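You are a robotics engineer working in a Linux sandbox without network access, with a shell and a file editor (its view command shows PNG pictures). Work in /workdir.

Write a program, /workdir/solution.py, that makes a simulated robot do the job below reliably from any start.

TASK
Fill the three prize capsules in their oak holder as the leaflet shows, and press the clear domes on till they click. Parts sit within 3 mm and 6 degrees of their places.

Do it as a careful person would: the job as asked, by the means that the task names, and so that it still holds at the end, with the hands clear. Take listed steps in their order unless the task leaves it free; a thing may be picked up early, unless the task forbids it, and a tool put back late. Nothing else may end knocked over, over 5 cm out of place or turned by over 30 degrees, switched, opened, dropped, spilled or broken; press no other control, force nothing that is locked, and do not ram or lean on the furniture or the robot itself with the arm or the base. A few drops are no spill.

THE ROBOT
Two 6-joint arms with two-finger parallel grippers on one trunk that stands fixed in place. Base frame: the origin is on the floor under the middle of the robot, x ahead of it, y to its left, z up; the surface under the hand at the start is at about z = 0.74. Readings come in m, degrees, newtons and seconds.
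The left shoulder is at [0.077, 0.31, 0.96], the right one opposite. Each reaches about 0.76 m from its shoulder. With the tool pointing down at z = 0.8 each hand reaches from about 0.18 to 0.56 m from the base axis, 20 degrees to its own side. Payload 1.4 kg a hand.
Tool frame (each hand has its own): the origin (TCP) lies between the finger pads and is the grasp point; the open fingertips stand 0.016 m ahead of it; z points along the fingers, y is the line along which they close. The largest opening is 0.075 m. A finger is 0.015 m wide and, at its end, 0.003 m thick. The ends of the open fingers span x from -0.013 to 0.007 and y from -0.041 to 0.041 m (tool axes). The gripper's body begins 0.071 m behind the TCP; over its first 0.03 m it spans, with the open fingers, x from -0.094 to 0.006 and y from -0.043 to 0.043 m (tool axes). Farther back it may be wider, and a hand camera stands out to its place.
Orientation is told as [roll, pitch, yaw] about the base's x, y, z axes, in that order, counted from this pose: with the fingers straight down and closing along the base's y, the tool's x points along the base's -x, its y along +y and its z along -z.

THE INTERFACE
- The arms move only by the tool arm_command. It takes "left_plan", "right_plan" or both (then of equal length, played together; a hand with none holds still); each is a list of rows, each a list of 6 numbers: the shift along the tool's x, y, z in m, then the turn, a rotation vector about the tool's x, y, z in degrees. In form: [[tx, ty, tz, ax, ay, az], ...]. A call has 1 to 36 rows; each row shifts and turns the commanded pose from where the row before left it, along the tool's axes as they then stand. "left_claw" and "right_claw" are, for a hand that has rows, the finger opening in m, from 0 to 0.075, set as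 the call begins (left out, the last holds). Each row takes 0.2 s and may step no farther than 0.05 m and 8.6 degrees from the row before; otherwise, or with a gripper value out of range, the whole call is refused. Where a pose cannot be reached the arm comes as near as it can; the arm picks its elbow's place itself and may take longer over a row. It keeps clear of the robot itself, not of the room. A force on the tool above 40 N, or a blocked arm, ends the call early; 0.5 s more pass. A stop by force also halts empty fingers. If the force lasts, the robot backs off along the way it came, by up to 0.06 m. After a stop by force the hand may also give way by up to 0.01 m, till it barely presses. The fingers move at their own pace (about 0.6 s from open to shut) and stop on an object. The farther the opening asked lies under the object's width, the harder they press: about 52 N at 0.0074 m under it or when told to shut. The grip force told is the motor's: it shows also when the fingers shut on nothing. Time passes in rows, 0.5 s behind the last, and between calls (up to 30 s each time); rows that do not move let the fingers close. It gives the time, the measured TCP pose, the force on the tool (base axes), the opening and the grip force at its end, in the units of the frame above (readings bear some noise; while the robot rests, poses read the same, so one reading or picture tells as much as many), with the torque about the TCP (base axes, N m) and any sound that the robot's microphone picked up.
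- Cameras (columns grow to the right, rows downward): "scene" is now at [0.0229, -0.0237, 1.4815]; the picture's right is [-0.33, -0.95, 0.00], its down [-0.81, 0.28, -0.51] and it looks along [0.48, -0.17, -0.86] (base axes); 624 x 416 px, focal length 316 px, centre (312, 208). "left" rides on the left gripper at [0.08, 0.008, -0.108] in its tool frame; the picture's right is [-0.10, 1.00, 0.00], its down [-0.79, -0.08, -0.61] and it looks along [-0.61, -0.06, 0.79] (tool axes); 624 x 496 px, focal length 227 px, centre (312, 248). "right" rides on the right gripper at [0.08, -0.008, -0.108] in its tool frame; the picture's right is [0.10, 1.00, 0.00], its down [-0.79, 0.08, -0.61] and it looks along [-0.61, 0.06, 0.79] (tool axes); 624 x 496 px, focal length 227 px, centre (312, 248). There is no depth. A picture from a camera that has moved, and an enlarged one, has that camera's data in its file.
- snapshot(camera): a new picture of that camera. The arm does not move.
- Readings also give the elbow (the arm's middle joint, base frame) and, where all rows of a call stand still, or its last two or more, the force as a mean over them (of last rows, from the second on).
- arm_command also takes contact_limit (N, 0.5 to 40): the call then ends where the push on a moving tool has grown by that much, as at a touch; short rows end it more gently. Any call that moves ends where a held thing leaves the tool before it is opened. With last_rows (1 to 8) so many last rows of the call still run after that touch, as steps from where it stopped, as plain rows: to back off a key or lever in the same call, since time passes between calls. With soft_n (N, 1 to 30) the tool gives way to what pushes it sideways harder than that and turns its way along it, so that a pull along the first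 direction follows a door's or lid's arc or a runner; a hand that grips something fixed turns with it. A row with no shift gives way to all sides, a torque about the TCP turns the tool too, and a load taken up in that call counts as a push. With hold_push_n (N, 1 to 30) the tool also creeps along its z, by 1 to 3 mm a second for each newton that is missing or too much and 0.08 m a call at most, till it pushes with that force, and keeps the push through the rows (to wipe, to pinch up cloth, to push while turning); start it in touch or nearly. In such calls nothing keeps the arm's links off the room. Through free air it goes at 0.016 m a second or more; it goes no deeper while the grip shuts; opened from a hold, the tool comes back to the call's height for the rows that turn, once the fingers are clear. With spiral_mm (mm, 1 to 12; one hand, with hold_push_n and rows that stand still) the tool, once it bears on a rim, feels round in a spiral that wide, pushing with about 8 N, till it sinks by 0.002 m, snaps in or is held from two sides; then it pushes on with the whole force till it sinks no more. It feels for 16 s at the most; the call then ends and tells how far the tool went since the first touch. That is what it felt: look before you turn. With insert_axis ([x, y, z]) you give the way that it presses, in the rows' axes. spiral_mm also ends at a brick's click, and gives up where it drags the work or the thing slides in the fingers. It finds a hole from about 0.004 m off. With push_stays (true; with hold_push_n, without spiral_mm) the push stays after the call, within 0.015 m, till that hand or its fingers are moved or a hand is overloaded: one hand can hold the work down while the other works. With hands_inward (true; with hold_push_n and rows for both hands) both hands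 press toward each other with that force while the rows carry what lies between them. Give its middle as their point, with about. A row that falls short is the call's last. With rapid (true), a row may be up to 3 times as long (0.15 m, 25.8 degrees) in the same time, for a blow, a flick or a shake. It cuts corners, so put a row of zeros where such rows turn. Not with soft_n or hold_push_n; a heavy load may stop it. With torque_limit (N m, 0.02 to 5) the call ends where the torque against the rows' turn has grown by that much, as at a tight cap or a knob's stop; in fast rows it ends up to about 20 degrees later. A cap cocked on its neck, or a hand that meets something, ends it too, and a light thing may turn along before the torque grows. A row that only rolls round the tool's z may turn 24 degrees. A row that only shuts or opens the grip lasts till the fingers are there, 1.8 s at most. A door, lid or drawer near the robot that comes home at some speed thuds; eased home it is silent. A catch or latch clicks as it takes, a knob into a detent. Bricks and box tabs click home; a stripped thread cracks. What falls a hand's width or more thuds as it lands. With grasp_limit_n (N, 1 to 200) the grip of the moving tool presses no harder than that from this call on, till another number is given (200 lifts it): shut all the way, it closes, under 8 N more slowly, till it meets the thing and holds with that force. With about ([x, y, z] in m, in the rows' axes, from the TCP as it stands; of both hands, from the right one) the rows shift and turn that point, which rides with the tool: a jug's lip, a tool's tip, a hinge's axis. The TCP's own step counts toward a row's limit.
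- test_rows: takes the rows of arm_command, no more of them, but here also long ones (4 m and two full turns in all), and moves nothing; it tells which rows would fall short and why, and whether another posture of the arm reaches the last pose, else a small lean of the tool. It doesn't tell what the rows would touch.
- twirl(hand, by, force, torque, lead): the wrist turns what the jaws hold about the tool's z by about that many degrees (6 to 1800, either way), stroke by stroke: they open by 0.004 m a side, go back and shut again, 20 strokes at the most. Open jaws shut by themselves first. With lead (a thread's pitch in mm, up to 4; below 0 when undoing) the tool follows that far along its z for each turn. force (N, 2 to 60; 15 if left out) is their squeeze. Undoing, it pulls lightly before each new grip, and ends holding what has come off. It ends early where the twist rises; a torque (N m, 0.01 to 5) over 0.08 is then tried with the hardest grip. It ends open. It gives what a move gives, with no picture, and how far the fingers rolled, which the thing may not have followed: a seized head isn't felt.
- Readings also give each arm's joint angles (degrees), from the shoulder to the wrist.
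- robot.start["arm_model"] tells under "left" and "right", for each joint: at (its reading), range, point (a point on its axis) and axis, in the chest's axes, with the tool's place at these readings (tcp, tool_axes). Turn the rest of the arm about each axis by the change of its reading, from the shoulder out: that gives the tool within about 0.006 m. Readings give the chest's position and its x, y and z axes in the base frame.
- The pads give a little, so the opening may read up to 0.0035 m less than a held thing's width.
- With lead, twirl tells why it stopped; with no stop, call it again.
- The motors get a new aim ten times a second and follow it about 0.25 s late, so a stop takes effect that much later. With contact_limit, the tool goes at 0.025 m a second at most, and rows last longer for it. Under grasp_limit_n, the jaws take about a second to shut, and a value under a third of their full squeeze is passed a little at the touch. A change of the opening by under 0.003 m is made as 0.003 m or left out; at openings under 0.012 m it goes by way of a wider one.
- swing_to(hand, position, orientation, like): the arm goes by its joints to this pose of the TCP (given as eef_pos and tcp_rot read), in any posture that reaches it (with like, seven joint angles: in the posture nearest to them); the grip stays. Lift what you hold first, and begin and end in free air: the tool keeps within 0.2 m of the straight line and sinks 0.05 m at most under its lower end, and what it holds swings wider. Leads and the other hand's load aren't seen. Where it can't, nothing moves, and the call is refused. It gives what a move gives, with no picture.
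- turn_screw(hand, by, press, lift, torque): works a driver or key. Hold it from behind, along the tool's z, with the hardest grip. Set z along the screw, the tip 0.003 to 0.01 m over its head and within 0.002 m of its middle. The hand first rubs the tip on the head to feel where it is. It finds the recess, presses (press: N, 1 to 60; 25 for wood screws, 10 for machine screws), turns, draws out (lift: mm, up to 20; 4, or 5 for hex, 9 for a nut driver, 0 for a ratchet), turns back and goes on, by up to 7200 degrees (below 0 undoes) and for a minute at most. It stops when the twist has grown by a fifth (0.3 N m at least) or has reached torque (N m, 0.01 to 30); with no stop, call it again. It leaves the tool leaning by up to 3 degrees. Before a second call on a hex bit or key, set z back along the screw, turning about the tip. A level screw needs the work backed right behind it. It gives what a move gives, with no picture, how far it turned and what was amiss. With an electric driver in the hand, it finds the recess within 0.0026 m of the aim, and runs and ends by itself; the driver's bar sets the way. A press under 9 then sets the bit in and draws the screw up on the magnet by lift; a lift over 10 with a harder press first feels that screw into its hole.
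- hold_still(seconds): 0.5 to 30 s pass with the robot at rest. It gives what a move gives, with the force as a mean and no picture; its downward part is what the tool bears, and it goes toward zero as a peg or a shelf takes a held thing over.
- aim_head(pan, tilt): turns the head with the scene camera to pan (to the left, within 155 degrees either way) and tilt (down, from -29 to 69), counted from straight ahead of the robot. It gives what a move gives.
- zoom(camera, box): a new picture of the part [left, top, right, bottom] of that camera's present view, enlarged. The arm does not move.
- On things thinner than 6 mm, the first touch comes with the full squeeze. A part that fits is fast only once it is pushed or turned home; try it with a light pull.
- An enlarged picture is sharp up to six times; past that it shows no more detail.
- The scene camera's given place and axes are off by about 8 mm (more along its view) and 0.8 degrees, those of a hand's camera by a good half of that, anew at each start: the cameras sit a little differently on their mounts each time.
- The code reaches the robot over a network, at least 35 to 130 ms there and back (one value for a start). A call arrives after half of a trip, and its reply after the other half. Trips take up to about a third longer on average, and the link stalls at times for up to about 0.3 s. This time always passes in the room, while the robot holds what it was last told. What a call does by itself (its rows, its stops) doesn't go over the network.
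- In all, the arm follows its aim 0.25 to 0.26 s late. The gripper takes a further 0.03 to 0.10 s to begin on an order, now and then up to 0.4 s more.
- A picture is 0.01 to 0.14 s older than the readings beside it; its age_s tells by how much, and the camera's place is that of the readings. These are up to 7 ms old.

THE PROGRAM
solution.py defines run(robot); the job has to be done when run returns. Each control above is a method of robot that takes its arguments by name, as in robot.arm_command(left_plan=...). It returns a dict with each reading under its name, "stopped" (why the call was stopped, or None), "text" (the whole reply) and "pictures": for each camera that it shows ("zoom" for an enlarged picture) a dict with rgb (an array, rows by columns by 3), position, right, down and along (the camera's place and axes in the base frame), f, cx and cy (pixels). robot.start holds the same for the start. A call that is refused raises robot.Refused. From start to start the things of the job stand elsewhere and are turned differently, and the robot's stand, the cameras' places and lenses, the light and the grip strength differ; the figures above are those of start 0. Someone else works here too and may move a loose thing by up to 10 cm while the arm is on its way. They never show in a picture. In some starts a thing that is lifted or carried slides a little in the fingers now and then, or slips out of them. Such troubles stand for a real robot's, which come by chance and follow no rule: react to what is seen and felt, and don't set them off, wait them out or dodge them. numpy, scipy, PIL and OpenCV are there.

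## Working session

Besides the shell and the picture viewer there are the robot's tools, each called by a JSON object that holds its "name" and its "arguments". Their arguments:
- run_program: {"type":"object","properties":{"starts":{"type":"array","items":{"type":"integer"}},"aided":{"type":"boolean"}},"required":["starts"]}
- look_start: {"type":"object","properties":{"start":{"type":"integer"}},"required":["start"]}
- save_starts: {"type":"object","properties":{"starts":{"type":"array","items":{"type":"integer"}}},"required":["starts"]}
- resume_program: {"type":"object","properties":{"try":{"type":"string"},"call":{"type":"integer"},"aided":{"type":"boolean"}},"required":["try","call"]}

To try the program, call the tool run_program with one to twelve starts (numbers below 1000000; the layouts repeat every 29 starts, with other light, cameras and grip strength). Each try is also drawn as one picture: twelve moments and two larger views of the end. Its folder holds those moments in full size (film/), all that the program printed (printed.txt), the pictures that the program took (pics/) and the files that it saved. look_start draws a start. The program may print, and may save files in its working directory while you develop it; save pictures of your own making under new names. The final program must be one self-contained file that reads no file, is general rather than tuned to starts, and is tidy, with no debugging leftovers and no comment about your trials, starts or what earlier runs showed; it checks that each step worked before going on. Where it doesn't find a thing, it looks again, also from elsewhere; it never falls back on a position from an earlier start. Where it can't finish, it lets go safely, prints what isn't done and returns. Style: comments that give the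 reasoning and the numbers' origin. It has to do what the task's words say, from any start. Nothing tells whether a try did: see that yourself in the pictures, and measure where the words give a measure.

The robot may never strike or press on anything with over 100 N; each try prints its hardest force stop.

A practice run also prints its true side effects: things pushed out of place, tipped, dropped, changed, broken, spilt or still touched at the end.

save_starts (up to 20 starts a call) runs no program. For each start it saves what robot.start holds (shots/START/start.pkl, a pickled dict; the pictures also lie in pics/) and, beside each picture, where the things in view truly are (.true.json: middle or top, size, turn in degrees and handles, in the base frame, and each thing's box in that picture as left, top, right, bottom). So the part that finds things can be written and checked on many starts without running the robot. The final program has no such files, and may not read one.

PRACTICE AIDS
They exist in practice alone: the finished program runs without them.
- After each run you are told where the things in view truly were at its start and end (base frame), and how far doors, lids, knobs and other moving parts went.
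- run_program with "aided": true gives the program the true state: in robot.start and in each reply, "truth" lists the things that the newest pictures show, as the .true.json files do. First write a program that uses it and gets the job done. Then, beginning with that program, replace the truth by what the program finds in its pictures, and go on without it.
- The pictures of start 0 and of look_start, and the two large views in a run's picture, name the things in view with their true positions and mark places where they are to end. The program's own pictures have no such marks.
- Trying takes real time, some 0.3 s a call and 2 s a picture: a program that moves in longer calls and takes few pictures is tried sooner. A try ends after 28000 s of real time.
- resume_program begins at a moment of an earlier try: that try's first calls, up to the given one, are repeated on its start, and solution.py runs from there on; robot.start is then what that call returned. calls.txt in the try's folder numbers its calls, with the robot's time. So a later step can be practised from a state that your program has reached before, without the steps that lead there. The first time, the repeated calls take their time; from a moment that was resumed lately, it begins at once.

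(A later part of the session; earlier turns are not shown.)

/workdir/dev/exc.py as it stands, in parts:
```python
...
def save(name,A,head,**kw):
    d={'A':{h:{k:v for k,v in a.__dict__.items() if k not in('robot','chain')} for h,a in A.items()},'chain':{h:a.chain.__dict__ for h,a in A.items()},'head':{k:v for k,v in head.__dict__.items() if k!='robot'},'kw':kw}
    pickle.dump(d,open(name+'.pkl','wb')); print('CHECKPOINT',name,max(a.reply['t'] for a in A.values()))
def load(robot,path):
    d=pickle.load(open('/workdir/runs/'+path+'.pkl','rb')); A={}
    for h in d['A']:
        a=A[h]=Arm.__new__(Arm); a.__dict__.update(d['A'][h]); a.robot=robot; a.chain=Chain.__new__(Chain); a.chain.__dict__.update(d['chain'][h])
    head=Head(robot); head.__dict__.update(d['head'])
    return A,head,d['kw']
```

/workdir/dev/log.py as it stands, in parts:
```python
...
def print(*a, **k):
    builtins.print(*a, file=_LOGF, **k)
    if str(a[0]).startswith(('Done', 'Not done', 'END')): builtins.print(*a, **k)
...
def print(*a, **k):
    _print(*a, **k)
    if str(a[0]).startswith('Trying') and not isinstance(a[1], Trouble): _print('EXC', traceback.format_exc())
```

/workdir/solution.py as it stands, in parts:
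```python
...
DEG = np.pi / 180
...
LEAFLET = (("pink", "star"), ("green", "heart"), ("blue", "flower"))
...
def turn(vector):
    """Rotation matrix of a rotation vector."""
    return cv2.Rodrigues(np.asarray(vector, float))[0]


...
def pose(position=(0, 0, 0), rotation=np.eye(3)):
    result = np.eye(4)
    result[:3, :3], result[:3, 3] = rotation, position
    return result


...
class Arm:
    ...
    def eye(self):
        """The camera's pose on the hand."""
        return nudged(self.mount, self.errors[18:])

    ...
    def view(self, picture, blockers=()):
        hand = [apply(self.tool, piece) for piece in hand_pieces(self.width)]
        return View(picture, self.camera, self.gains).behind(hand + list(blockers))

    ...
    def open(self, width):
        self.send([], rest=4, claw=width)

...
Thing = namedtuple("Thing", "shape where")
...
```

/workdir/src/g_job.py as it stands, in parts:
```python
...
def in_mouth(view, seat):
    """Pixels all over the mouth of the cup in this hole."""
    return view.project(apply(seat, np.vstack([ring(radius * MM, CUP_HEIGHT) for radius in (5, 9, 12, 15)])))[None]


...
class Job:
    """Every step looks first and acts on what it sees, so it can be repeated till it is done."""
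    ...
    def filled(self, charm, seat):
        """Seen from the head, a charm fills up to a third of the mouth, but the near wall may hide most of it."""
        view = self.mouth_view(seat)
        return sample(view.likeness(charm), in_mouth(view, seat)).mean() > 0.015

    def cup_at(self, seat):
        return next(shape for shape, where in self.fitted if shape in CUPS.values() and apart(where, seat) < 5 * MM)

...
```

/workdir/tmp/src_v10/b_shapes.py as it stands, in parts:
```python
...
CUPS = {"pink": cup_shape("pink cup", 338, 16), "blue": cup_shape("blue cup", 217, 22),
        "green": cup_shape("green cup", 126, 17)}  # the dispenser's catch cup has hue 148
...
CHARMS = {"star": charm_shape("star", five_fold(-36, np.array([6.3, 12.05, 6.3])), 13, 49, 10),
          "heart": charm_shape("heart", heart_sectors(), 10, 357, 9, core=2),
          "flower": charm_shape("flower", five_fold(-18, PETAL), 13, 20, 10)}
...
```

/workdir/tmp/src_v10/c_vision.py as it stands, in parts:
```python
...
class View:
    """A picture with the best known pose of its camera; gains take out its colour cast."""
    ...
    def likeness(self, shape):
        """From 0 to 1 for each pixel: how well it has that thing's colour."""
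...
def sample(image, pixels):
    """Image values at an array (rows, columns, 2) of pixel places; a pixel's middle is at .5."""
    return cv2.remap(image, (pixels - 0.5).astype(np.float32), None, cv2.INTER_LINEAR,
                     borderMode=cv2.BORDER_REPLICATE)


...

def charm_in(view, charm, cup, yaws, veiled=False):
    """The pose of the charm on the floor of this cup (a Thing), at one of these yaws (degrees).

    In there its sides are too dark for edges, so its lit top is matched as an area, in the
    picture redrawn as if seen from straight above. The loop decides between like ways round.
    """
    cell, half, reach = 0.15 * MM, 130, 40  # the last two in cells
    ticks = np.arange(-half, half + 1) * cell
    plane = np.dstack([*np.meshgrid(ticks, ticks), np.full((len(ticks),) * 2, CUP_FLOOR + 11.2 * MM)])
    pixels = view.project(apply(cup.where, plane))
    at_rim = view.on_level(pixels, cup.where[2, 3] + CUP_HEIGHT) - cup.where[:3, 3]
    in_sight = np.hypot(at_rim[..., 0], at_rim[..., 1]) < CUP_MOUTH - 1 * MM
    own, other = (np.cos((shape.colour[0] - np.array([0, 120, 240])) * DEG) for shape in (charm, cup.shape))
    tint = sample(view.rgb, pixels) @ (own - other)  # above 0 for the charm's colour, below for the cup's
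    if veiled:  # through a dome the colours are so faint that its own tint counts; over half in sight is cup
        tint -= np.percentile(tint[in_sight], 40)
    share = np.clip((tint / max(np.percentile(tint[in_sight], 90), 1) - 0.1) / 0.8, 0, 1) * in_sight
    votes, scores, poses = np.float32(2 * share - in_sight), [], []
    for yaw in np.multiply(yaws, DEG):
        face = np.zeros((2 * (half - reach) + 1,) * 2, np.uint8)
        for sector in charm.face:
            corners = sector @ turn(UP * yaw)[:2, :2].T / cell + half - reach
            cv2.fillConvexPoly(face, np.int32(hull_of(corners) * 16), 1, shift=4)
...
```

View /workdir/tmp/m.png

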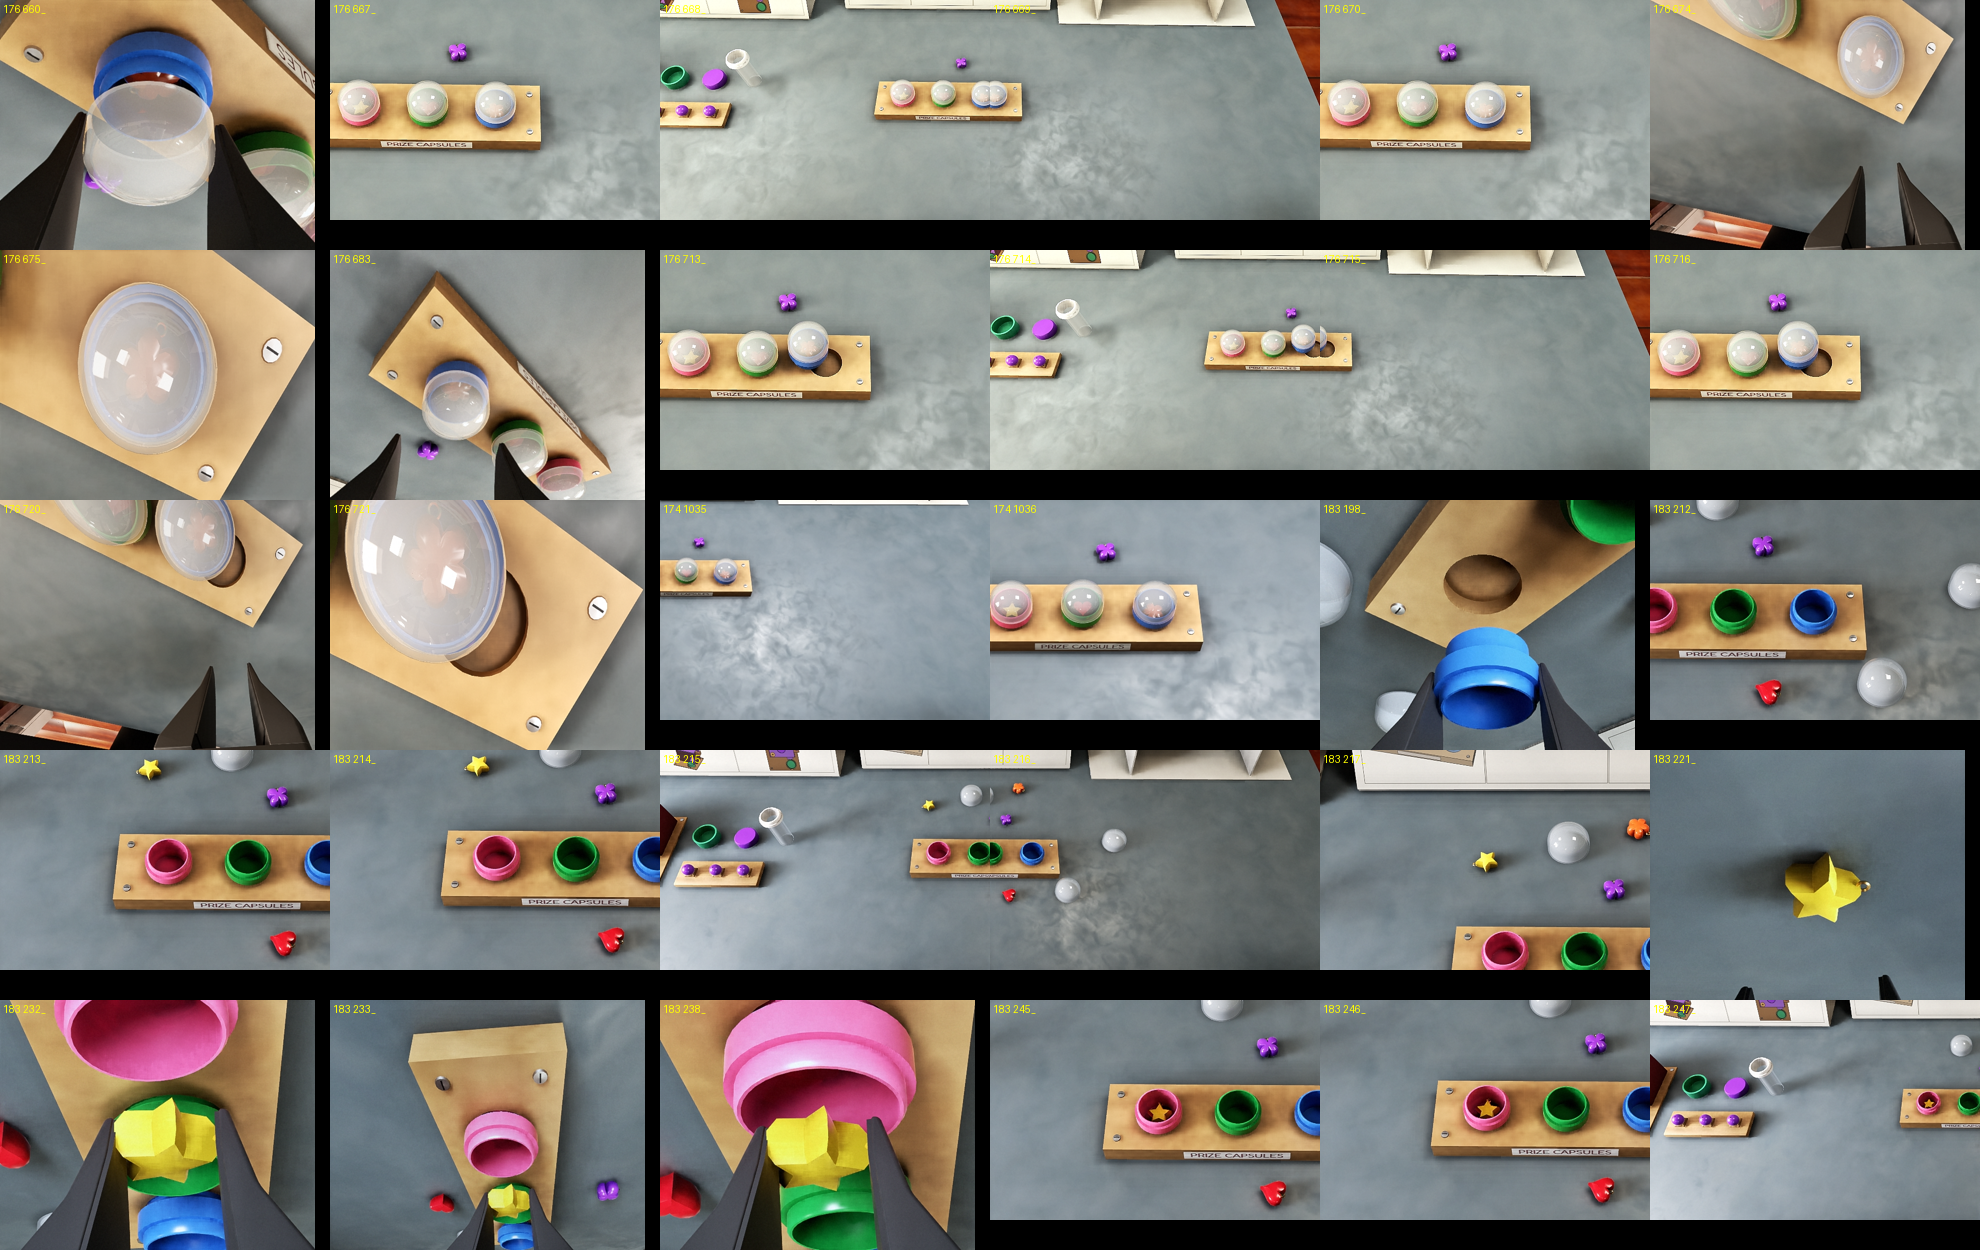

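```bash
cd /workdir; export OMP_NUM_THREADS=1 OPENBLAS_NUM_THREADS=1; for d in runs/087_start*; do echo $d $(stat -c %y $d/solution.py | cut -c12-19) $(ls -tr --time-style=full-iso -l $d/pics | sed -n 2p | awk '{print substr($7,1,8)}') $(stat -c %y $d/film.png | cut -c12-19); done; nproc
grep -n "colour\|(5[0-9], \|^CHARMS\|^CUPS" -A1 src/b_shapes.py | cut -c1-170 | head -40; grep -n "self.chroma\|self.hue\|self.rgb" src/c_vision.py | head -5
cat > tmp/ft.py <<'E'
import glob, json, numpy as np, cv2, sys
from PIL import Image
exec(open('solution.py').read())
res={}
for d in sorted(glob.glob('runs/087_start*'))+sorted(glob.glob('runs/080_start*')):
    out=[]
    for j in sorted(glob.glob(d+'/pics/*_zoom.json'), key=lambda f:int(f.split('/')[-1].split('_')[0])):
        m=json.load(open(j))
        if m['position'][2]<1.3: continue
        f=m.get('f') or m.get('focal') or [v for k,v in m.items() if 'foc' in k][0]
        if f<1500: continue
        rgb=np.float32(Image.open(j[:-4]+'png').convert('RGB')); h,w=rgb.shape[:2]
        rgb=cv2.GaussianBlur(rgb,(0,0),1)
        cx,cy=w/2,h/2-0.007*0.5*f/0.85*2
        pts=np.vstack([np.c_[cx+np.cos(a)*r*f/850, cy+np.sin(a)*r*0.85*f/850] for r in (5,9,12,14) for a in np.linspace(0,6.28,24)])
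        px=rgb[pts[:,1].astype(int),pts[:,0].astype(int)]
        chroma=1-px.min(1)/np.maximum(px.max(1),1)
        if np.median(chroma)<0.55: continue
        hue=cv2.cvtColor(px[None]/255,cv2.COLOR_RGB2HSV)[0,:,0]
        for colour,ch in LEAFLET:
            if np.mean(np.abs((hue-CUPS[colour].colour[0]+180)%360-180)<30)>0.45:
                own, other = (np.cos((s.colour[0] - np.array([0, 120, 240])) * DEG) for s in (CHARMS[ch], CUPS[colour]))
                out.append('%s%d'%(colour[0],100*np.mean(px@(own-other)>20)))
    print(d[-3:],' '.join(out))
E
timeout 100 python3 tmp/ft.py; python3 - <<'E'
from PIL import Image, ImageDraw
import glob
def zs(s): return sorted(glob.glob(f'runs/087_start{s}/pics/*zoom.png'), key=lambda f:int(f.split('/')[-1].split('_')[0]))
fs=[f for f in zs(174) if 270<int(f.split('/')[-1].split('_')[0])<625]
import json
fs=[f for i,f in enumerate(fs)][-54:]
W,H=220,170
im=Image.new('RGB',(W*9,H*6))
for i,f in enumerate(fs):
    p=Image.open(f).convert('RGB'); p.thumbnail((W,H)); im.paste(p,((i%9)*W,(i//9)*H)); ImageDraw.Draw(im).text(((i%9)*W+3,(i//9)*H+3),f.split('/')[-1][:4],fill=(255,255,0))
im.save('tmp/m.png')
E
```

```text
runs/087_start167 13:36:47 00:00:00 00:00:00
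runs/087_start174 13:36:46 00:00:00 00:00:00
runs/087_start175 13:36:37 00:00:00 00:00:00
runs/087_start176 13:35:43 00:00:00 00:00:00
runs/087_start177 13:35:49 00:00:00 00:00:00
runs/087_start178 13:35:41 00:00:00 00:00:00
runs/087_start179 13:35:48 00:00:00 00:00:00
runs/087_start180 13:34:49 00:00:00 00:00:00
runs/087_start181 13:34:43 00:00:00 00:00:00
runs/087_start182 13:34:44 00:00:00 00:00:00
runs/087_start183 13:34:44 00:00:00 00:00:00
1
11:    The origin lies in the middle of its foot. colour is (hue, its range, least chroma), the
12-    hue in degrees after white balance. signs tells for each piece and crease whether it is
--
17:    def __init__(self, name, pieces, creases=(), colour=None, signs=None, clear=False, cut=-np.inf):
18-        self.name, self.pieces, self.creases = name, pieces, creases
19:        self.colour, self.signs, self.clear, self.cut = colour, signs, clear, cut
20-        self.solids = [] if clear else [faces_of(piece) for piece in pieces]
--
50:    shape.seated = Shape(name, [band, spigot], creases, shape.colour)
51-    return shape
--
72:                     [lathe(crease) for crease in creases], shape.colour, clear=shape.clear)
73-    upturned.upright = shape
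--
112:CUPS = {"pink": cup_shape("pink cup", 338, 16), "blue": cup_shape("blue cup", 217, 22),
113-        "green": cup_shape("green cup", 126, 17)}  # the dispenser's catch cup has hue 148
--
118:CHARMS = {"star": charm_shape("star", five_fold(-36, np.array([6.3, 12.05, 6.3])), 13, 49, 10),
119-          "heart": charm_shape("heart", heart_sectors(), 10, 357, 9, core=2),
48:        self.rgb = picture["rgb"].astype(np.float32) * np.float32(gains)
50:        self.size = np.array(self.rgb.shape[1::-1])
52:        smooth = cv2.GaussianBlur(self.rgb, (0, 0), 0.8)
56:        self.hue = np.degrees(np.arctan2(b, a))  # glare adds white, which leaves the hue alone
57:        self.chroma = np.hypot(a, b) / (smooth.max(2) + 20)
167 
174 p0 g0 b0 p0 p0 p19 p32 p26 g0 g0 g16 g28 g41 b0 b0 b29 b33 p26 p26 p26 p26 p26 p26 g41 g41 g41 b33 b33 b33
175 p0 g0 b0 p0 p0 p15 p25 p23 g0 g0 g25 g37 p33 b0 b0 b28 b41 b40 p25 p23 p23 p33 p33 p33 b40 b40 b40
176 
177 p0 g0 b0 p0 p0 p16 p26 p28 g0 g0 g26 g35 b0 b0 b31 b43 b41 p28 p28 p28
178 p0 g0 b0 p0 p0 p14 p31 p31 g0 g0 g35 p38 g44 g44 b0 b0 b28 b38 b36 p31 p31 p31 g44 g44 g44 b36 b36 b36
179 p0 p0 g0 b0 p0 p0 p16 p23 p27 g0 g0 p0 g25 g35 b0 b0 b17 b31 b41 p27 p27 p27 b41 b41 b41
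180 
181 p0 g0 b0 p0 p0 p13 p27 p22 g0 g0 g27 g38 g44 b0 b0 b30 b41 b42 p22 p22 p22 g44 g44 g44 b42 b42 b42
182 p0 g0 b1 p0 p0 p16 p20 p20 g0 g0 g31 g44 g44 b1 b0 b1 b0 b31 b34 p20 p20 p20 g44 g44 g44 b34 b34 b34
183 p8 p0 g0 b0 p0 p0 p15 p23 p15 p23 p15 p23 p15 p23 p15 p23 p15 p23 p15 p23 p15 p23 p15 p23 p15 p23 p15 p23 p15 p23 p15 p23 p15 p23
160 p3 g0 b4 p3 p0 p10 p19 p28 g0 g0 g18 g31 b4 b0 b28 b35 p28 p28 p28 b35 b35 b35
163 p0 g0 b0 p0 p0 p17 p25 p27 g0 g0 g33 p31 g44 g44 b0 b0 b34 p27 p27 p27 g44 g44 p31 g44 b34 b34 b34
164 p0 g0 b0 p0 p0 p18 p28 p25 g0 g0 g26 g35 g44 b0 b0 b27 b34 b35 p25 p25 p25 g44 g44 g44 b35 b35 b35
165 p0 g0 b0 p0 p0 p15 p26 p26 g0 g0 g33 g42 b0 b0 b25 b38 b39 p26 p26 p26 g42 g42 g42 g35 g35 g35 g23 g35 b39 b39 b39
166 p0 g0 b0 p0 p0 p12 p22 p29 g0 g0 g29 p37 g45 b0 b0 b26 b35 b40 p30 p30 p29 p37 g45 p38 g45 p37 g45 b40 b40 b40
167 
168 
169 p0 g0 b0 p0 p0 p26 p33 p30 g0 g0 g27 p23 b0 b0 p31 p31 p31 p25 p25
170 p0 p0 g0 b0 p0 p0 p25 p30 p23 g0 g0 p0 g38 p31 p34 b0 b0 b30 b39 b39 p23 p23 p23 p34 p35 p35 b39 b39 b39
171 p1 g0 b0 p1 p0 p18 p31 p25 g0 g0 g18 g29 g46 b0 b0 b28 b35 p25 p25 p25 b35 b35 b35
172 p0 g0 b0 p0 p0 p16 p19 p20 g0 g0 g18 g28 g42 b0 b0 b26 b34 b38 p20 p20 p20 p20 p20 p20 g42 g42 g42 b38 b38 b38
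173 p0 g0 b0 p0 p0 p15 p28 p31 g0 g0 g31 g40 b0 b0 b27 b35 b38 p31 p31 p31 b38 b38 b38
```

View /workdir/tmp/m.png

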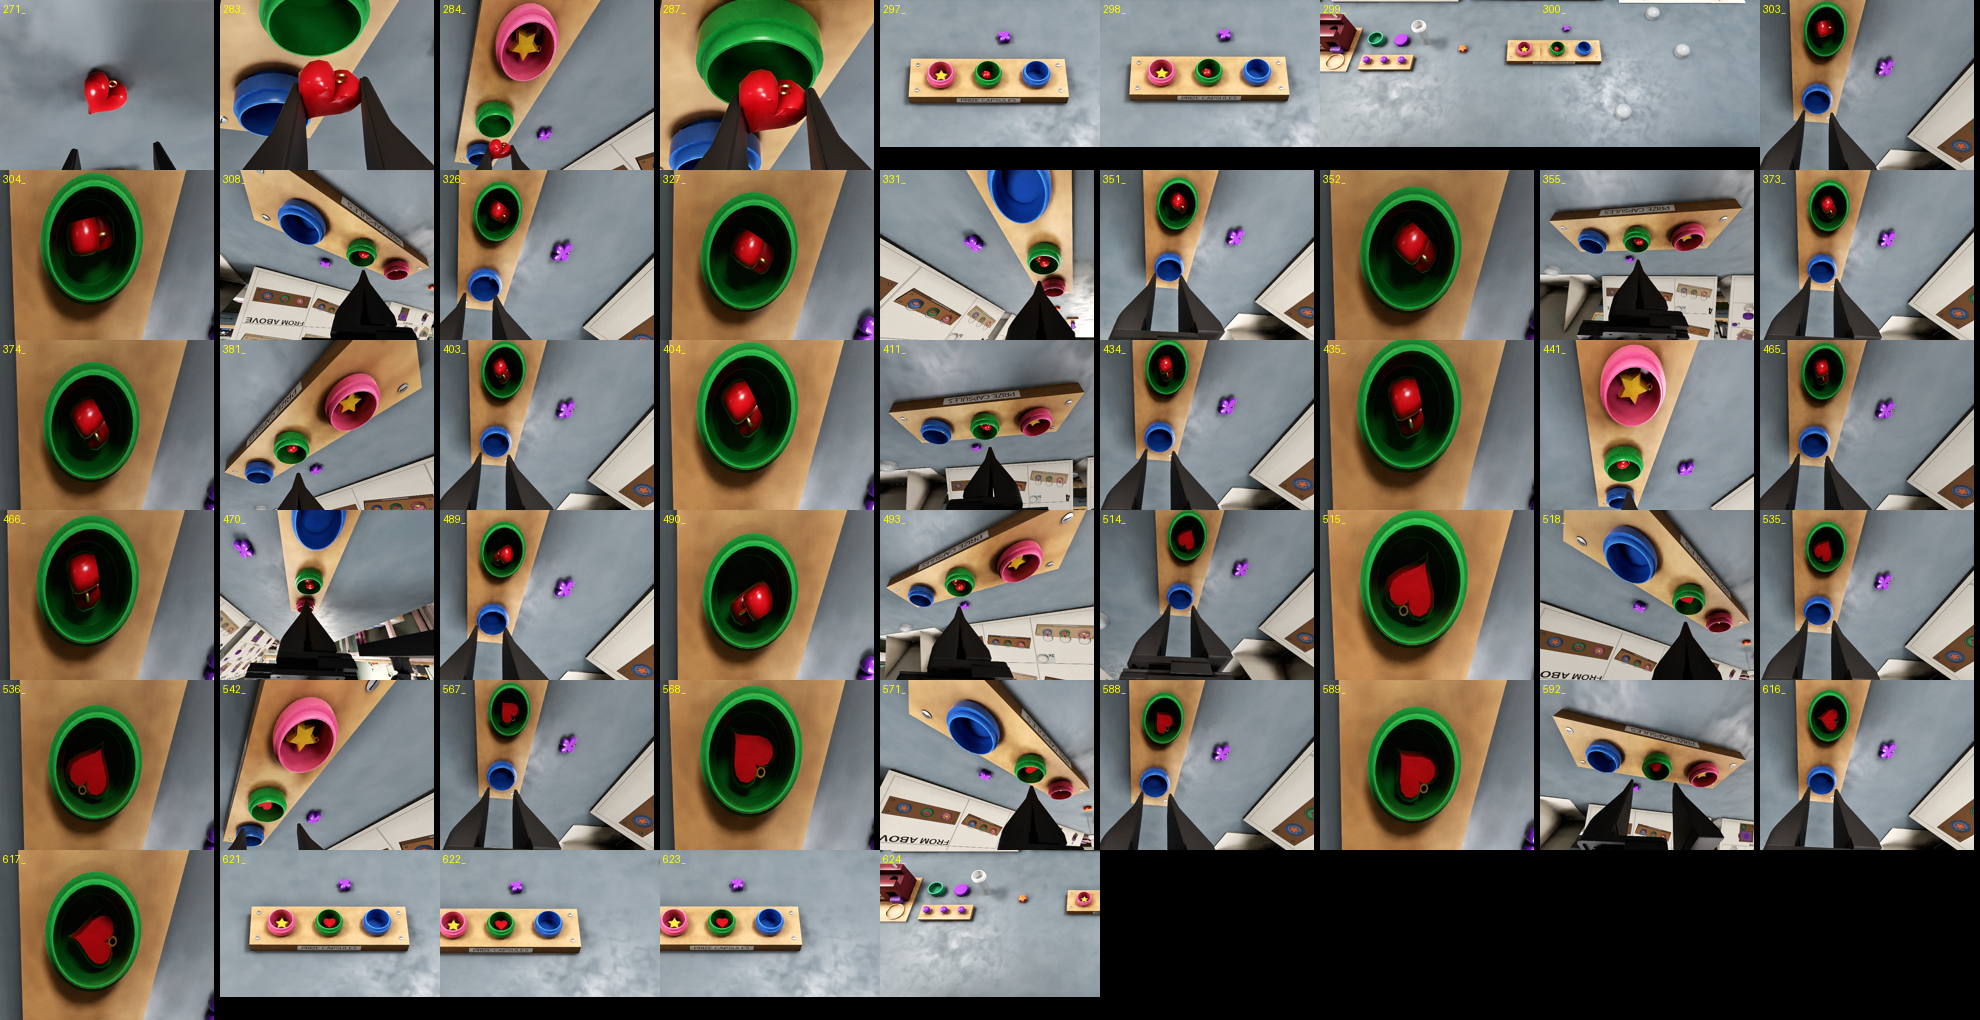

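```bash
cd /workdir; export OMP_NUM_THREADS=1 OPENBLAS_NUM_THREADS=1; python3 - <<'E'
p='src/c_vision.py'; s=open(p).read()
old="""    own, other = (np.cos((shape.colour[0] - np.array([0, 120, 240])) * DEG) for shape in (charm, cup.shape))
    tint = sample(view.rgb, pixels) @ (own - other)  # above 0 for the charm's colour, below for the cup's
"""
assert old in s
s=s.replace(old,"    tint = tint_at(view, pixels, charm, cup.shape)\n")
s=s.replace('def charm_in(view,','''def tint_at(view, pixels, charm, cup):
    """In grey levels: above 0 where the colour is nearer to the charm's, below where to the cup's."""
    own, other = (np.cos((shape.colour[0] - np.array([0, 120, 240])) * DEG) for shape in (charm, cup))
    return sample(view.rgb, pixels) @ (own - other)


def charm_in(view,''')
open(p,'w').write(s)
p='src/g_job.py'; s=open(p).read()
old="""        return sample(view.likeness(charm), in_mouth(view, seat)).mean() > 0.015
"""
new="""        pixels = in_mouth(view, seat)
        # The cup's reflected light may shift the charm's hue, so a larger patch of its rough tint counts too.
        tinted = tint_at(view, pixels, charm, self.cup_at(seat)) > 20
        return sample(view.likeness(charm), pixels).mean() > 0.015 or tinted.mean() > 0.06
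"""
assert old in s
open(p,'w').write(s.replace(old,new))
E
dev/build.sh; cp solution.py tmp/final_v11.py; python3 - <<'E'
import json, numpy as np
from PIL import Image
exec(open('solution.py').read())
for n in ('214','246'):
    m=json.load(open(f'runs/087_start183/pics/{n}_zoom.json')); rgb=np.array(Image.open(f'runs/087_start183/pics/{n}_zoom.png').convert('RGB'))
    f=m.get('f') or [v for k,v in m.items() if 'foc' in k][0]
    pic=dict(rgb=rgb,f=f,cx=rgb.shape[1]/2,cy=rgb.shape[0]/2)
    cam=pose([0,0,0],np.eye(3)); seat=pose([0,0,0.85],turn([np.radians(148),0,0])); seat=seat@pose([0,0,-0.014])
    v=View(pic,cam)
    j=Job.__new__(Job); j.fitted=[Thing(CUPS['pink'],seat)]; j.mouth_view=lambda s:v
    print(n,j.filled(CHARMS['star'],seat),(tint_at(v,in_mouth(v,seat),CHARMS['star'],CUPS['pink'])>20).mean())
E
python3 - <<'E'
import glob,os,time,collections
R=collections.defaultdict(list)
for d in glob.glob('/workdir/runs/0[678]*'):
    try: R[os.path.basename(d)[:3]].append((os.path.getmtime(d+'/solution.py'),os.path.getmtime(d),len(open(d+'/calls.txt').readlines())))
    except Exception: pass
for k in sorted(R)[-20:]:
    v=R[k]; print(k,len(v),'min %.0f'%((max(x[1] for x in v)-min(x[0] for x in v))/60),'max calls',max(x[2] for x in v),[(x[2],round((x[1]-x[0])/60)) for x in v] if len(v)>3 else '')
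E
```

```text
214 False 0.0
246 True 0.25
067 2 min 30 max calls 1278 
068 10 min 34 max calls 1349 [(705, 18), (636, 15), (1349, 34), (740, 19), (889, 21), (843, 19), (491, 14), (595, 16), (803, 20), (578, 16)]
069 10 min 23 max calls 928 [(928, 22), (732, 18), (836, 21), (784, 20), (782, 19), (688, 17), (828, 20), (646, 16), (841, 20), (711, 18)]
070 10 min 29 max calls 1267 [(1115, 24), (1267, 28), (865, 21), (757, 18), (797, 19), (968, 23), (777, 20), (668, 16), (612, 16), (703, 18)]
071 1 min 10 max calls 523 
073 1 min 1 max calls 535 
074 1 min 1 max calls 531 
075 1 min 1 max calls 531 
076 1 min 1 max calls 536 
077 1 min 1 max calls 534 
078 10 min 40 max calls 1061 [(667, 21), (705, 22), (942, 34), (736, 24), (1061, 38), (892, 32), (558, 19), (724, 22), (776, 24), (721, 23)]
079 10 min 65 max calls 1307 [(788, 37), (914, 41), (663, 32), (736, 37), (729, 33), (1013, 45), (1172, 60), (896, 43), (915, 44), (1307, 65)]
080 12 min 46 max calls 878 [(573, 31), (878, 45), (789, 40), (787, 38), (469, 30), (660, 33), (875, 42), (696, 35), (759, 40), (849, 42), (791, 37), (637, 30)]
081 1 min 10 max calls 185 
082 1 min 1 max calls 192 
083 1 min 1 max calls 191 
084 1 min 1 max calls 193 
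085 1 min 1 max calls 197 
086 1 min 1 max calls 204 
087 11 min 53 max calls 973 [(597, 38), (702, 38), (700, 41), (669, 38), (758, 42), (664, 38), (973, 51), (778, 41), (663, 39), (669, 38), (487, 34)]
```

{"name": "run_program", "arguments": {"starts": [184,185,186,187,188,189,190]}}

```text
start 184: the program ran to its end; ended at 1792 s after 934 calls; force stops 0; side effects: none; picture: runs/088_start184/film.png
truly, at the start (base frame, m): capsule cup middle [0.578, 0.283, 0.754], turned -81.0 degrees; puffy star charm middle [0.36, 0.31, 0.746], turned -13.0 degrees; capsule cup middle [0.651, -0.001, 0.754], turned -21.0 degrees; puffy heart charm middle [0.669, 0.188, 0.746], turned 7.0 degrees; capsule cup middle [0.542, 0.387, 0.754], turned -171.0 degrees; puffy flower charm middle [0.382, 0.16, 0.746], turned -77.0 degrees; capsule dome middle [0.432, -0.133, 0.754], turned -168.0 degrees; capsule dome middle [0.511, -0.074, 0.754], turned 86.0 degrees; capsule dome middle [0.578, -0.104, 0.754], turned 74.0 degrees; puffy butterfly charm middle [0.601, 0.09, 0.746], turned -78.0 degrees; dispenser tube middle [0.555, 0.495, 0.781], turned -90.0 degrees; gumball bead middle [0.475, 0.545, 0.764], turned -90.0 degrees
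truly, at the end (base frame, m): capsule cup middle [0.51, 0.194, 0.765], turned -94.0 degrees; puffy star charm middle [0.51, 0.194, 0.76], turned -89.0 degrees; capsule cup middle [0.509, 0.119, 0.765], turned -34.0 degrees; puffy heart charm middle [0.509, 0.12, 0.76], turned -89.0 degrees; capsule cup middle [0.51, 0.044, 0.765], turned 151.0 degrees; puffy flower charm middle [0.51, 0.046, 0.76], turned -91.0 degrees; capsule dome middle [0.51, 0.194, 0.787], turned -128.0 degrees; capsule dome middle [0.509, 0.119, 0.787], turned 114.0 degrees; capsule dome middle [0.51, 0.044, 0.787], turned 92.0 degrees; gumball bead middle [0.475, 0.545, 0.764], turned -90.0 degrees; gumball bead middle [0.475, 0.595, 0.764], turned -90.0 degrees; bead rest middle [0.475, 0.595, 0.747], turned -90.0 degrees; gumball bead middle [0.475, 0.645, 0.764], turned -90.0 degrees; dispenser tube middle [0.555, 0.495, 0.781], turned -90.0 degrees; dispenser lid middle [0.555, 0.57, 0.746], turned -90.0 degrees; catch cup middle [0.555, 0.645, 0.749], turned -90.0 degrees
Trying again: the green cup isn't where the head saw it
Done: three capsules filled and clicked shut.

start 185: the program ran to its end; ended at 1206 s after 631 calls; force stops 0; side effects: none; picture: runs/088_start185/film.png
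truly, at the start (base frame, m): capsule cup middle [0.562, 0.152, 0.754], turned -134.0 degrees; puffy star charm middle [0.602, -0.361, 0.746], turned -51.0 degrees; capsule cup middle [0.325, -0.101, 0.754], turned -96.0 degrees; puffy heart charm middle [0.498, -0.336, 0.746], turned -135.0 degrees; capsule cup middle [0.579, 0.276, 0.754], turned -173.0 degrees; puffy flower charm middle [0.52, 0.07, 0.746], turned 125.0 degrees; capsule dome middle [0.59, 0.052, 0.754], turned -109.0 degrees; capsule dome middle [0.594, -0.424, 0.754], turned -154.0 degrees; capsule dome middle [0.455, -0.266, 0.754], turned 16.0 degrees; dispenser tube middle [0.505, 0.295, 0.781], turned -90.0 degrees; gumball bead middle [0.425, 0.345, 0.764], turned -90.0 degrees; gumball bead middle [0.425, 0.395, 0.764], turned -90.0 degrees; bead rest middle [0.425, 0.395, 0.747], turned -90.0 degrees; dispenser lid middle [0.505, 0.37, 0.746], turned -90.0 degrees; gumball bead middle [0.425, 0.445, 0.764], turned -90.0 degrees; catch cup middle [0.505, 0.445, 0.749], turned -90.0 degrees
truly, at the end (base frame, m): capsule cup middle [0.459, -0.006, 0.765], turned -159.0 degrees; puffy star charm middle [0.461, -0.006, 0.76], turned -91.0 degrees; capsule cup middle [0.46, -0.08, 0.765], turned -84.0 degrees; puffy heart charm middle [0.46, -0.08, 0.76], turned -89.0 degrees; capsule cup middle [0.461, -0.155, 0.765], turned -131.0 degrees; puffy flower charm middle [0.462, -0.156, 0.76], turned -87.0 degrees; capsule dome middle [0.461, -0.155, 0.787], turned -134.0 degrees; capsule dome middle [0.46, -0.08, 0.787], turned -141.0 degrees; capsule dome middle [0.459, -0.006, 0.787], turned 47.0 degrees; gumball bead middle [0.425, 0.445, 0.764], turned -90.0 degrees; gumball bead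 middle [0.425, 0.395, 0.764], turned -90.0 degrees; bead rest middle [0.425, 0.395, 0.747], turned -90.0 degrees; gumball bead middle [0.425, 0.345, 0.764], turned -90.0 degrees; catch cup middle [0.505, 0.445, 0.749], turned -90.0 degrees; dispenser lid middle [0.505, 0.37, 0.746], turned -90.0 degrees; dispenser tube middle [0.505, 0.295, 0.781], turned -90.0 degrees
Done: three capsules filled and clicked shut.

start 186: the program ran to its end; ended at 1101 s after 582 calls; force stops 0; side effects: none; picture: runs/088_start186/film.png
truly, at the start (base frame, m): capsule cup middle [0.362, 0.244, 0.754], turned 158.0 degrees; puffy star charm middle [0.604, 0.201, 0.746], turned 33.0 degrees; capsule cup middle [0.488, 0.372, 0.754], turned 136.0 degrees; puffy heart charm middle [0.338, 0.153, 0.746], turned -129.0 degrees; capsule cup middle [0.481, 0.217, 0.754], turned 25.0 degrees; puffy flower charm middle [0.433, -0.091, 0.746], turned -163.0 degrees; capsule dome middle [0.56, -0.168, 0.754], turned 73.0 degrees; capsule dome middle [0.416, -0.163, 0.754], turned 134.0 degrees; capsule dome middle [0.379, 0.011, 0.754], turned -108.0 degrees; dispenser tube middle [0.505, 0.445, 0.781], turned -90.0 degrees; gumball bead middle [0.425, 0.495, 0.764], turned -90.0 degrees; gumball bead middle [0.425, 0.545, 0.764], turned -90.0 degrees; bead rest middle [0.425, 0.545, 0.747], turned -90.0 degrees; dispenser lid middle [0.505, 0.52, 0.746], turned -90.0 degrees; gumball bead middle [0.425, 0.595, 0.764], turned -90.0 degrees; puffy butterfly charm middle [0.551, 0.04, 0.746], turned -78.0 degrees
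truly, at the end (base frame, m): capsule cup middle [0.46, 0.144, 0.765], turned 106.0 degrees; puffy star charm middle [0.461, 0.144, 0.76], turned -90.0 degrees; capsule cup middle [0.46, 0.069, 0.765], turned 121.0 degrees; puffy heart charm middle [0.459, 0.068, 0.76], turned -90.0 degrees; capsule cup middle [0.46, -0.005, 0.765], turned 26.0 degrees; puffy flower charm middle [0.46, -0.004, 0.76], turned -89.0 degrees; capsule dome middle [0.46, 0.069, 0.787], turned 104.0 degrees; capsule dome middle [0.46, -0.005, 0.787], turned 150.0 degrees; capsule dome middle [0.46, 0.144, 0.787], turned -98.0 degrees; gumball bead middle [0.425, 0.495, 0.764], turned -90.0 degrees; gumball bead middle [0.425, 0.545, 0.764], turned -90.0 degrees; gumball bead middle [0.425, 0.595, 0.764], turned -90.0 degrees; bead rest middle [0.425, 0.545, 0.747], turned -90.0 degrees; dispenser tube middle [0.505, 0.445, 0.781], turned -90.0 degrees; dispenser lid middle [0.505, 0.52, 0.746], turned -90.0 degrees; catch cup middle [0.505, 0.595, 0.749], turned -90.0 degrees
Trying again: the pink cup isn't where the head saw it
Trying again: the left arm was stopped: stopped in row 5 (left hand): the held thing left the tool; the commanded pose is now the measured one
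Done: three capsules filled and clicked shut.

start 187: the program ran to its end; ended at 1729 s after 921 calls; force stops 0; side effects: none; picture: runs/088_start187/film.png
truly, at the start (base frame, m): capsule cup middle [0.566, 0.268, 0.754], turned -31.0 degrees; puffy star charm middle [0.618, -0.218, 0.746], turned 157.0 degrees; capsule cup middle [0.392, -0.051, 0.754], turned 28.0 degrees; puffy heart charm middle [0.305, 0.09, 0.746], turned 148.0 degrees; capsule cup middle [0.648, -0.121, 0.754], turned -158.0 degrees; puffy flower charm middle [0.569, 0.201, 0.746], turned 75.0 degrees; capsule dome middle [0.547, -0.28, 0.754], turned -29.0 degrees; capsule dome middle [0.392, -0.366, 0.754], turned 64.0 degrees; capsule dome middle [0.342, -0.196, 0.754], turned -14.0 degrees; puffy butterfly charm middle [0.551, -0.06, 0.746], turned -78.0 degrees; dispenser tube middle [0.505, 0.345, 0.781], turned -90.0 degrees; gumball bead middle [0.425, 0.395, 0.764], turned -90.0 degrees
truly, at the end (base frame, m): capsule cup middle [0.46, 0.045, 0.765], turned -58.0 degrees; puffy star charm middle [0.461, 0.045, 0.76], turned -88.0 degrees; capsule cup middle [0.46, -0.03, 0.765], turned 72.0 degrees; puffy heart charm middle [0.46, -0.03, 0.76], turned -90.0 degrees; capsule cup middle [0.46, -0.105, 0.765], turned 123.0 degrees; puffy flower charm middle [0.46, -0.105, 0.76], turned -89.0 degrees; capsule dome middle [0.46, 0.045, 0.787], turned 10.0 degrees; capsule dome middle [0.46, -0.03, 0.787], turned 108.0 degrees; capsule dome middle [0.46, -0.105, 0.787], turned -7.0 degrees; gumball bead middle [0.425, 0.495, 0.764], turned -90.0 degrees; gumball bead middle [0.425, 0.445, 0.764], turned -90.0 degrees; bead rest middle [0.425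, 0.445, 0.747], turned -90.0 degrees; gumball bead middle [0.425, 0.395, 0.764], turned -90.0 degrees; catch cup middle [0.505, 0.495, 0.749], turned -90.0 degrees; dispenser lid middle [0.505, 0.42, 0.746], turned -90.0 degrees; dispenser tube middle [0.505, 0.345, 0.781], turned -90.0 degrees
Done: three capsules filled and clicked shut.

start 188: the program ran to its end; ended at 1641 s after 872 calls; force stops 0; side effects: none; picture: runs/088_start188/film.png
truly, at the start (base frame, m): capsule cup middle [0.418, 0.196, 0.754], turned -124.0 degrees; puffy star charm middle [0.607, -0.213, 0.746], turned 108.0 degrees; capsule cup middle [0.384, 0.095, 0.754], turned 171.0 degrees; puffy heart charm middle [0.523, 0.068, 0.746], turned -78.0 degrees; capsule cup middle [0.379, -0.069, 0.754], turned -128.0 degrees; puffy flower charm middle [0.512, -0.155, 0.746], turned 105.0 degrees; capsule dome middle [0.53, 0.004, 0.754], turned 60.0 degrees; capsule dome middle [0.576, -0.362, 0.754], turned 84.0 degrees; capsule dome middle [0.4, -0.194, 0.754], turned -169.0 degrees; dispenser tube middle [0.505, 0.295, 0.781], turned -90.0 degrees; gumball bead middle [0.425, 0.345, 0.764], turned -90.0 degrees; gumball bead middle [0.425, 0.395, 0.764], turned -90.0 degrees; bead rest middle [0.425, 0.395, 0.747], turned -90.0 degrees; dispenser lid middle [0.505, 0.37, 0.746], turned -90.0 degrees; gumball bead middle [0.425, 0.445, 0.764], turned -90.0 degrees; puffy butterfly charm middle [0.551, -0.11, 0.746], turned -78.0 degrees
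truly, at the end (base frame, m): capsule cup middle [0.46, -0.005, 0.765], turned -68.0 degrees; puffy star charm middle [0.462, -0.005, 0.76], turned -89.0 degrees; capsule cup middle [0.46, -0.079, 0.765], turned 155.0 degrees; puffy heart charm middle [0.462, -0.079, 0.76], turned -87.0 degrees; capsule cup middle [0.46, -0.154, 0.765], turned 91.0 degrees; puffy flower charm middle [0.46, -0.154, 0.76], turned -93.0 degrees; capsule dome middle [0.46, -0.154, 0.787], turned 59.0 degrees; capsule dome middle [0.46, -0.005, 0.787], turned 130.0 degrees; capsule dome middle [0.46, -0.079, 0.787], turned -149.0 degrees; gumball bead middle [0.425, 0.445, 0.764], turned -90.0 degrees; gumball bead middle [0.425, 0.395, 0.764], turned -90.0 degrees; bead rest middle [0.425, 0.395, 0.747], turned -90.0 degrees; gumball bead middle [0.425, 0.345, 0.764], turned -90.0 degrees; catch cup middle [0.505, 0.445, 0.749], turned -90.0 degrees; dispenser lid middle [0.505, 0.37, 0.746], turned -90.0 degrees; dispenser tube middle [0.505, 0.295, 0.781], turned -90.0 degrees
Trying again: the pink cup isn't where the head saw it
Done: three capsules filled and clicked shut.

start 189: the program ran to its end; ended at 1657 s after 861 calls; force stops 0; side effects: none; picture: runs/088_start189/film.png
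truly, at the start (base frame, m): capsule cup middle [0.576, 0.329, 0.754], turned -6.0 degrees; puffy star charm middle [0.589, -0.329, 0.746], turned -97.0 degrees; capsule cup middle [0.442, -0.022, 0.754], turned 67.0 degrees; puffy heart charm middle [0.63, 0.157, 0.746], turned 94.0 degrees; capsule cup middle [0.527, 0.241, 0.754], turned -115.0 degrees; puffy flower charm middle [0.622, 0.107, 0.746], turned 170.0 degrees; capsule dome middle [0.561, 0.162, 0.754], turned 164.0 degrees; capsule dome middle [0.603, -0.22, 0.754], turned 160.0 degrees; capsule dome middle [0.51, -0.132, 0.754], turned -20.0 degrees; gumball bead middle [0.475, 0.445, 0.764], turned -90.0 degrees; gumball bead middle [0.475, 0.495, 0.764], turned -90.0 degrees; bead rest middle [0.475, 0.495, 0.747], turned -90.0 degrees; dispenser lid middle [0.555, 0.47, 0.746], turned -90.0 degrees; gumball bead middle [0.475, 0.545, 0.764], turned -90.0 degrees; puffy butterfly charm middle [0.601, -0.01, 0.746], turned -78.0 degrees
truly, at the end (base frame, m): capsule cup middle [0.51, 0.095, 0.765], turned -43.0 degrees; puffy star charm middle [0.511, 0.094, 0.76], turned -89.0 degrees; capsule cup middle [0.51, 0.02, 0.765], turned -167.0 degrees; puffy heart charm middle [0.51, 0.019, 0.76], turned -89.0 degrees; capsule cup middle [0.511, -0.054, 0.765], turned -65.0 degrees; puffy flower charm middle [0.51, -0.054, 0.76], turned -92.0 degrees; capsule dome middle [0.51, 0.095, 0.787], turned 136.0 degrees; capsule dome middle [0.51, 0.02, 0.787], turned -173.0 degrees; capsule dome middle [0.511, -0.054, 0.787], turned -75.0 degrees; gumball bead middle [0.475, 0.545, 0.764], turned -90.0 degrees; gumball bead middle [0.475, 0.495, 0.764], turned -90.0 degrees; gumball bead middle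 [0.475, 0.445, 0.764], turned -90.0 degrees; bead rest middle [0.475, 0.495, 0.747], turned -90.0 degrees; catch cup middle [0.555, 0.545, 0.749], turned -90.0 degrees; dispenser tube middle [0.555, 0.395, 0.781], turned -90.0 degrees; dispenser lid middle [0.555, 0.47, 0.746], turned -90.0 degrees
Done: three capsules filled and clicked shut.

start 190: the program ran to its end; ended at 1312 s after 670 calls; force stops 0; side effects: none; picture: runs/088_start190/film.png
truly, at the start (base frame, m): capsule cup middle [0.289, 0.154, 0.754], turned 98.0 degrees; puffy star charm middle [0.588, -0.201, 0.746], turned -142.0 degrees; capsule cup middle [0.456, 0.245, 0.754], turned -107.0 degrees; puffy heart charm middle [0.404, 0.1, 0.746], turned 19.0 degrees; capsule cup middle [0.535, 0.235, 0.754], turned -140.0 degrees; puffy flower charm middle [0.573, 0.141, 0.746], turned 50.0 degrees; capsule dome middle [0.555, -0.112, 0.754], turned 96.0 degrees; capsule dome middle [0.621, 0.078, 0.754], turned -62.0 degrees; capsule dome middle [0.382, -0.232, 0.754], turned 73.0 degrees; dispenser tube middle [0.505, 0.395, 0.781], turned -90.0 degrees; gumball bead middle [0.425, 0.445, 0.764], turned -90.0 degrees; puffy butterfly charm middle [0.551, -0.01, 0.746], turned -78.0 degrees; gumball bead middle [0.425, 0.495, 0.764], turned -90.0 degrees; bead rest middle [0.425, 0.495, 0.747], turned -90.0 degrees; dispenser lid middle [0.505, 0.47, 0.746], turned -90.0 degrees; gumball bead middle [0.425, 0.545, 0.764], turned -90.0 degrees
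truly, at the end (base frame, m): capsule cup middle [0.46, 0.094, 0.765], turned 69.0 degrees; puffy star charm middle [0.461, 0.095, 0.76], turned -89.0 degrees; capsule cup middle [0.46, 0.019, 0.765], turned -142.0 degrees; puffy heart charm middle [0.461, 0.02, 0.76], turned -91.0 degrees; capsule cup middle [0.459, -0.055, 0.765], turned 167.0 degrees; puffy flower charm middle [0.46, -0.054, 0.76], turned -90.0 degrees; capsule dome middle [0.46, 0.094, 0.787], turned 121.0 degrees; capsule dome middle [0.459, -0.055, 0.787], turned -81.0 degrees; capsule dome middle [0.46, 0.019, 0.787], turned 100.0 degrees; gumball bead middle [0.425, 0.495, 0.764], turned -90.0 degrees; gumball bead middle [0.425, 0.545, 0.764], turned -90.0 degrees; gumball bead middle [0.425, 0.445, 0.764], turned -90.0 degrees; bead rest middle [0.425, 0.495, 0.747], turned -90.0 degrees; dispenser tube middle [0.505, 0.395, 0.781], turned -90.0 degrees; catch cup middle [0.505, 0.545, 0.749], turned -90.0 degrees; dispenser lid middle [0.505, 0.47, 0.746], turned -90.0 degrees
Done: three capsules filled and clicked shut.
```

```bash
cd /workdir; cmp solution.py tmp/final_v11.py && cmp solution.py runs/088_start184/solution.py && echo "same as tried"; grep -n "open(\"\|open('\|pickle\|truth\|DEV\|start [0-9]" solution.py; grep -n "print(" solution.py; wc -l solution.py
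```

```text
same as tried
2108:                print("Trying again:", trouble)
2130:    print("Not done: %s." % "; ".join(job.faults) if job.faults else "Done: three capsules filled and clicked shut.")
2130 solution.py
```

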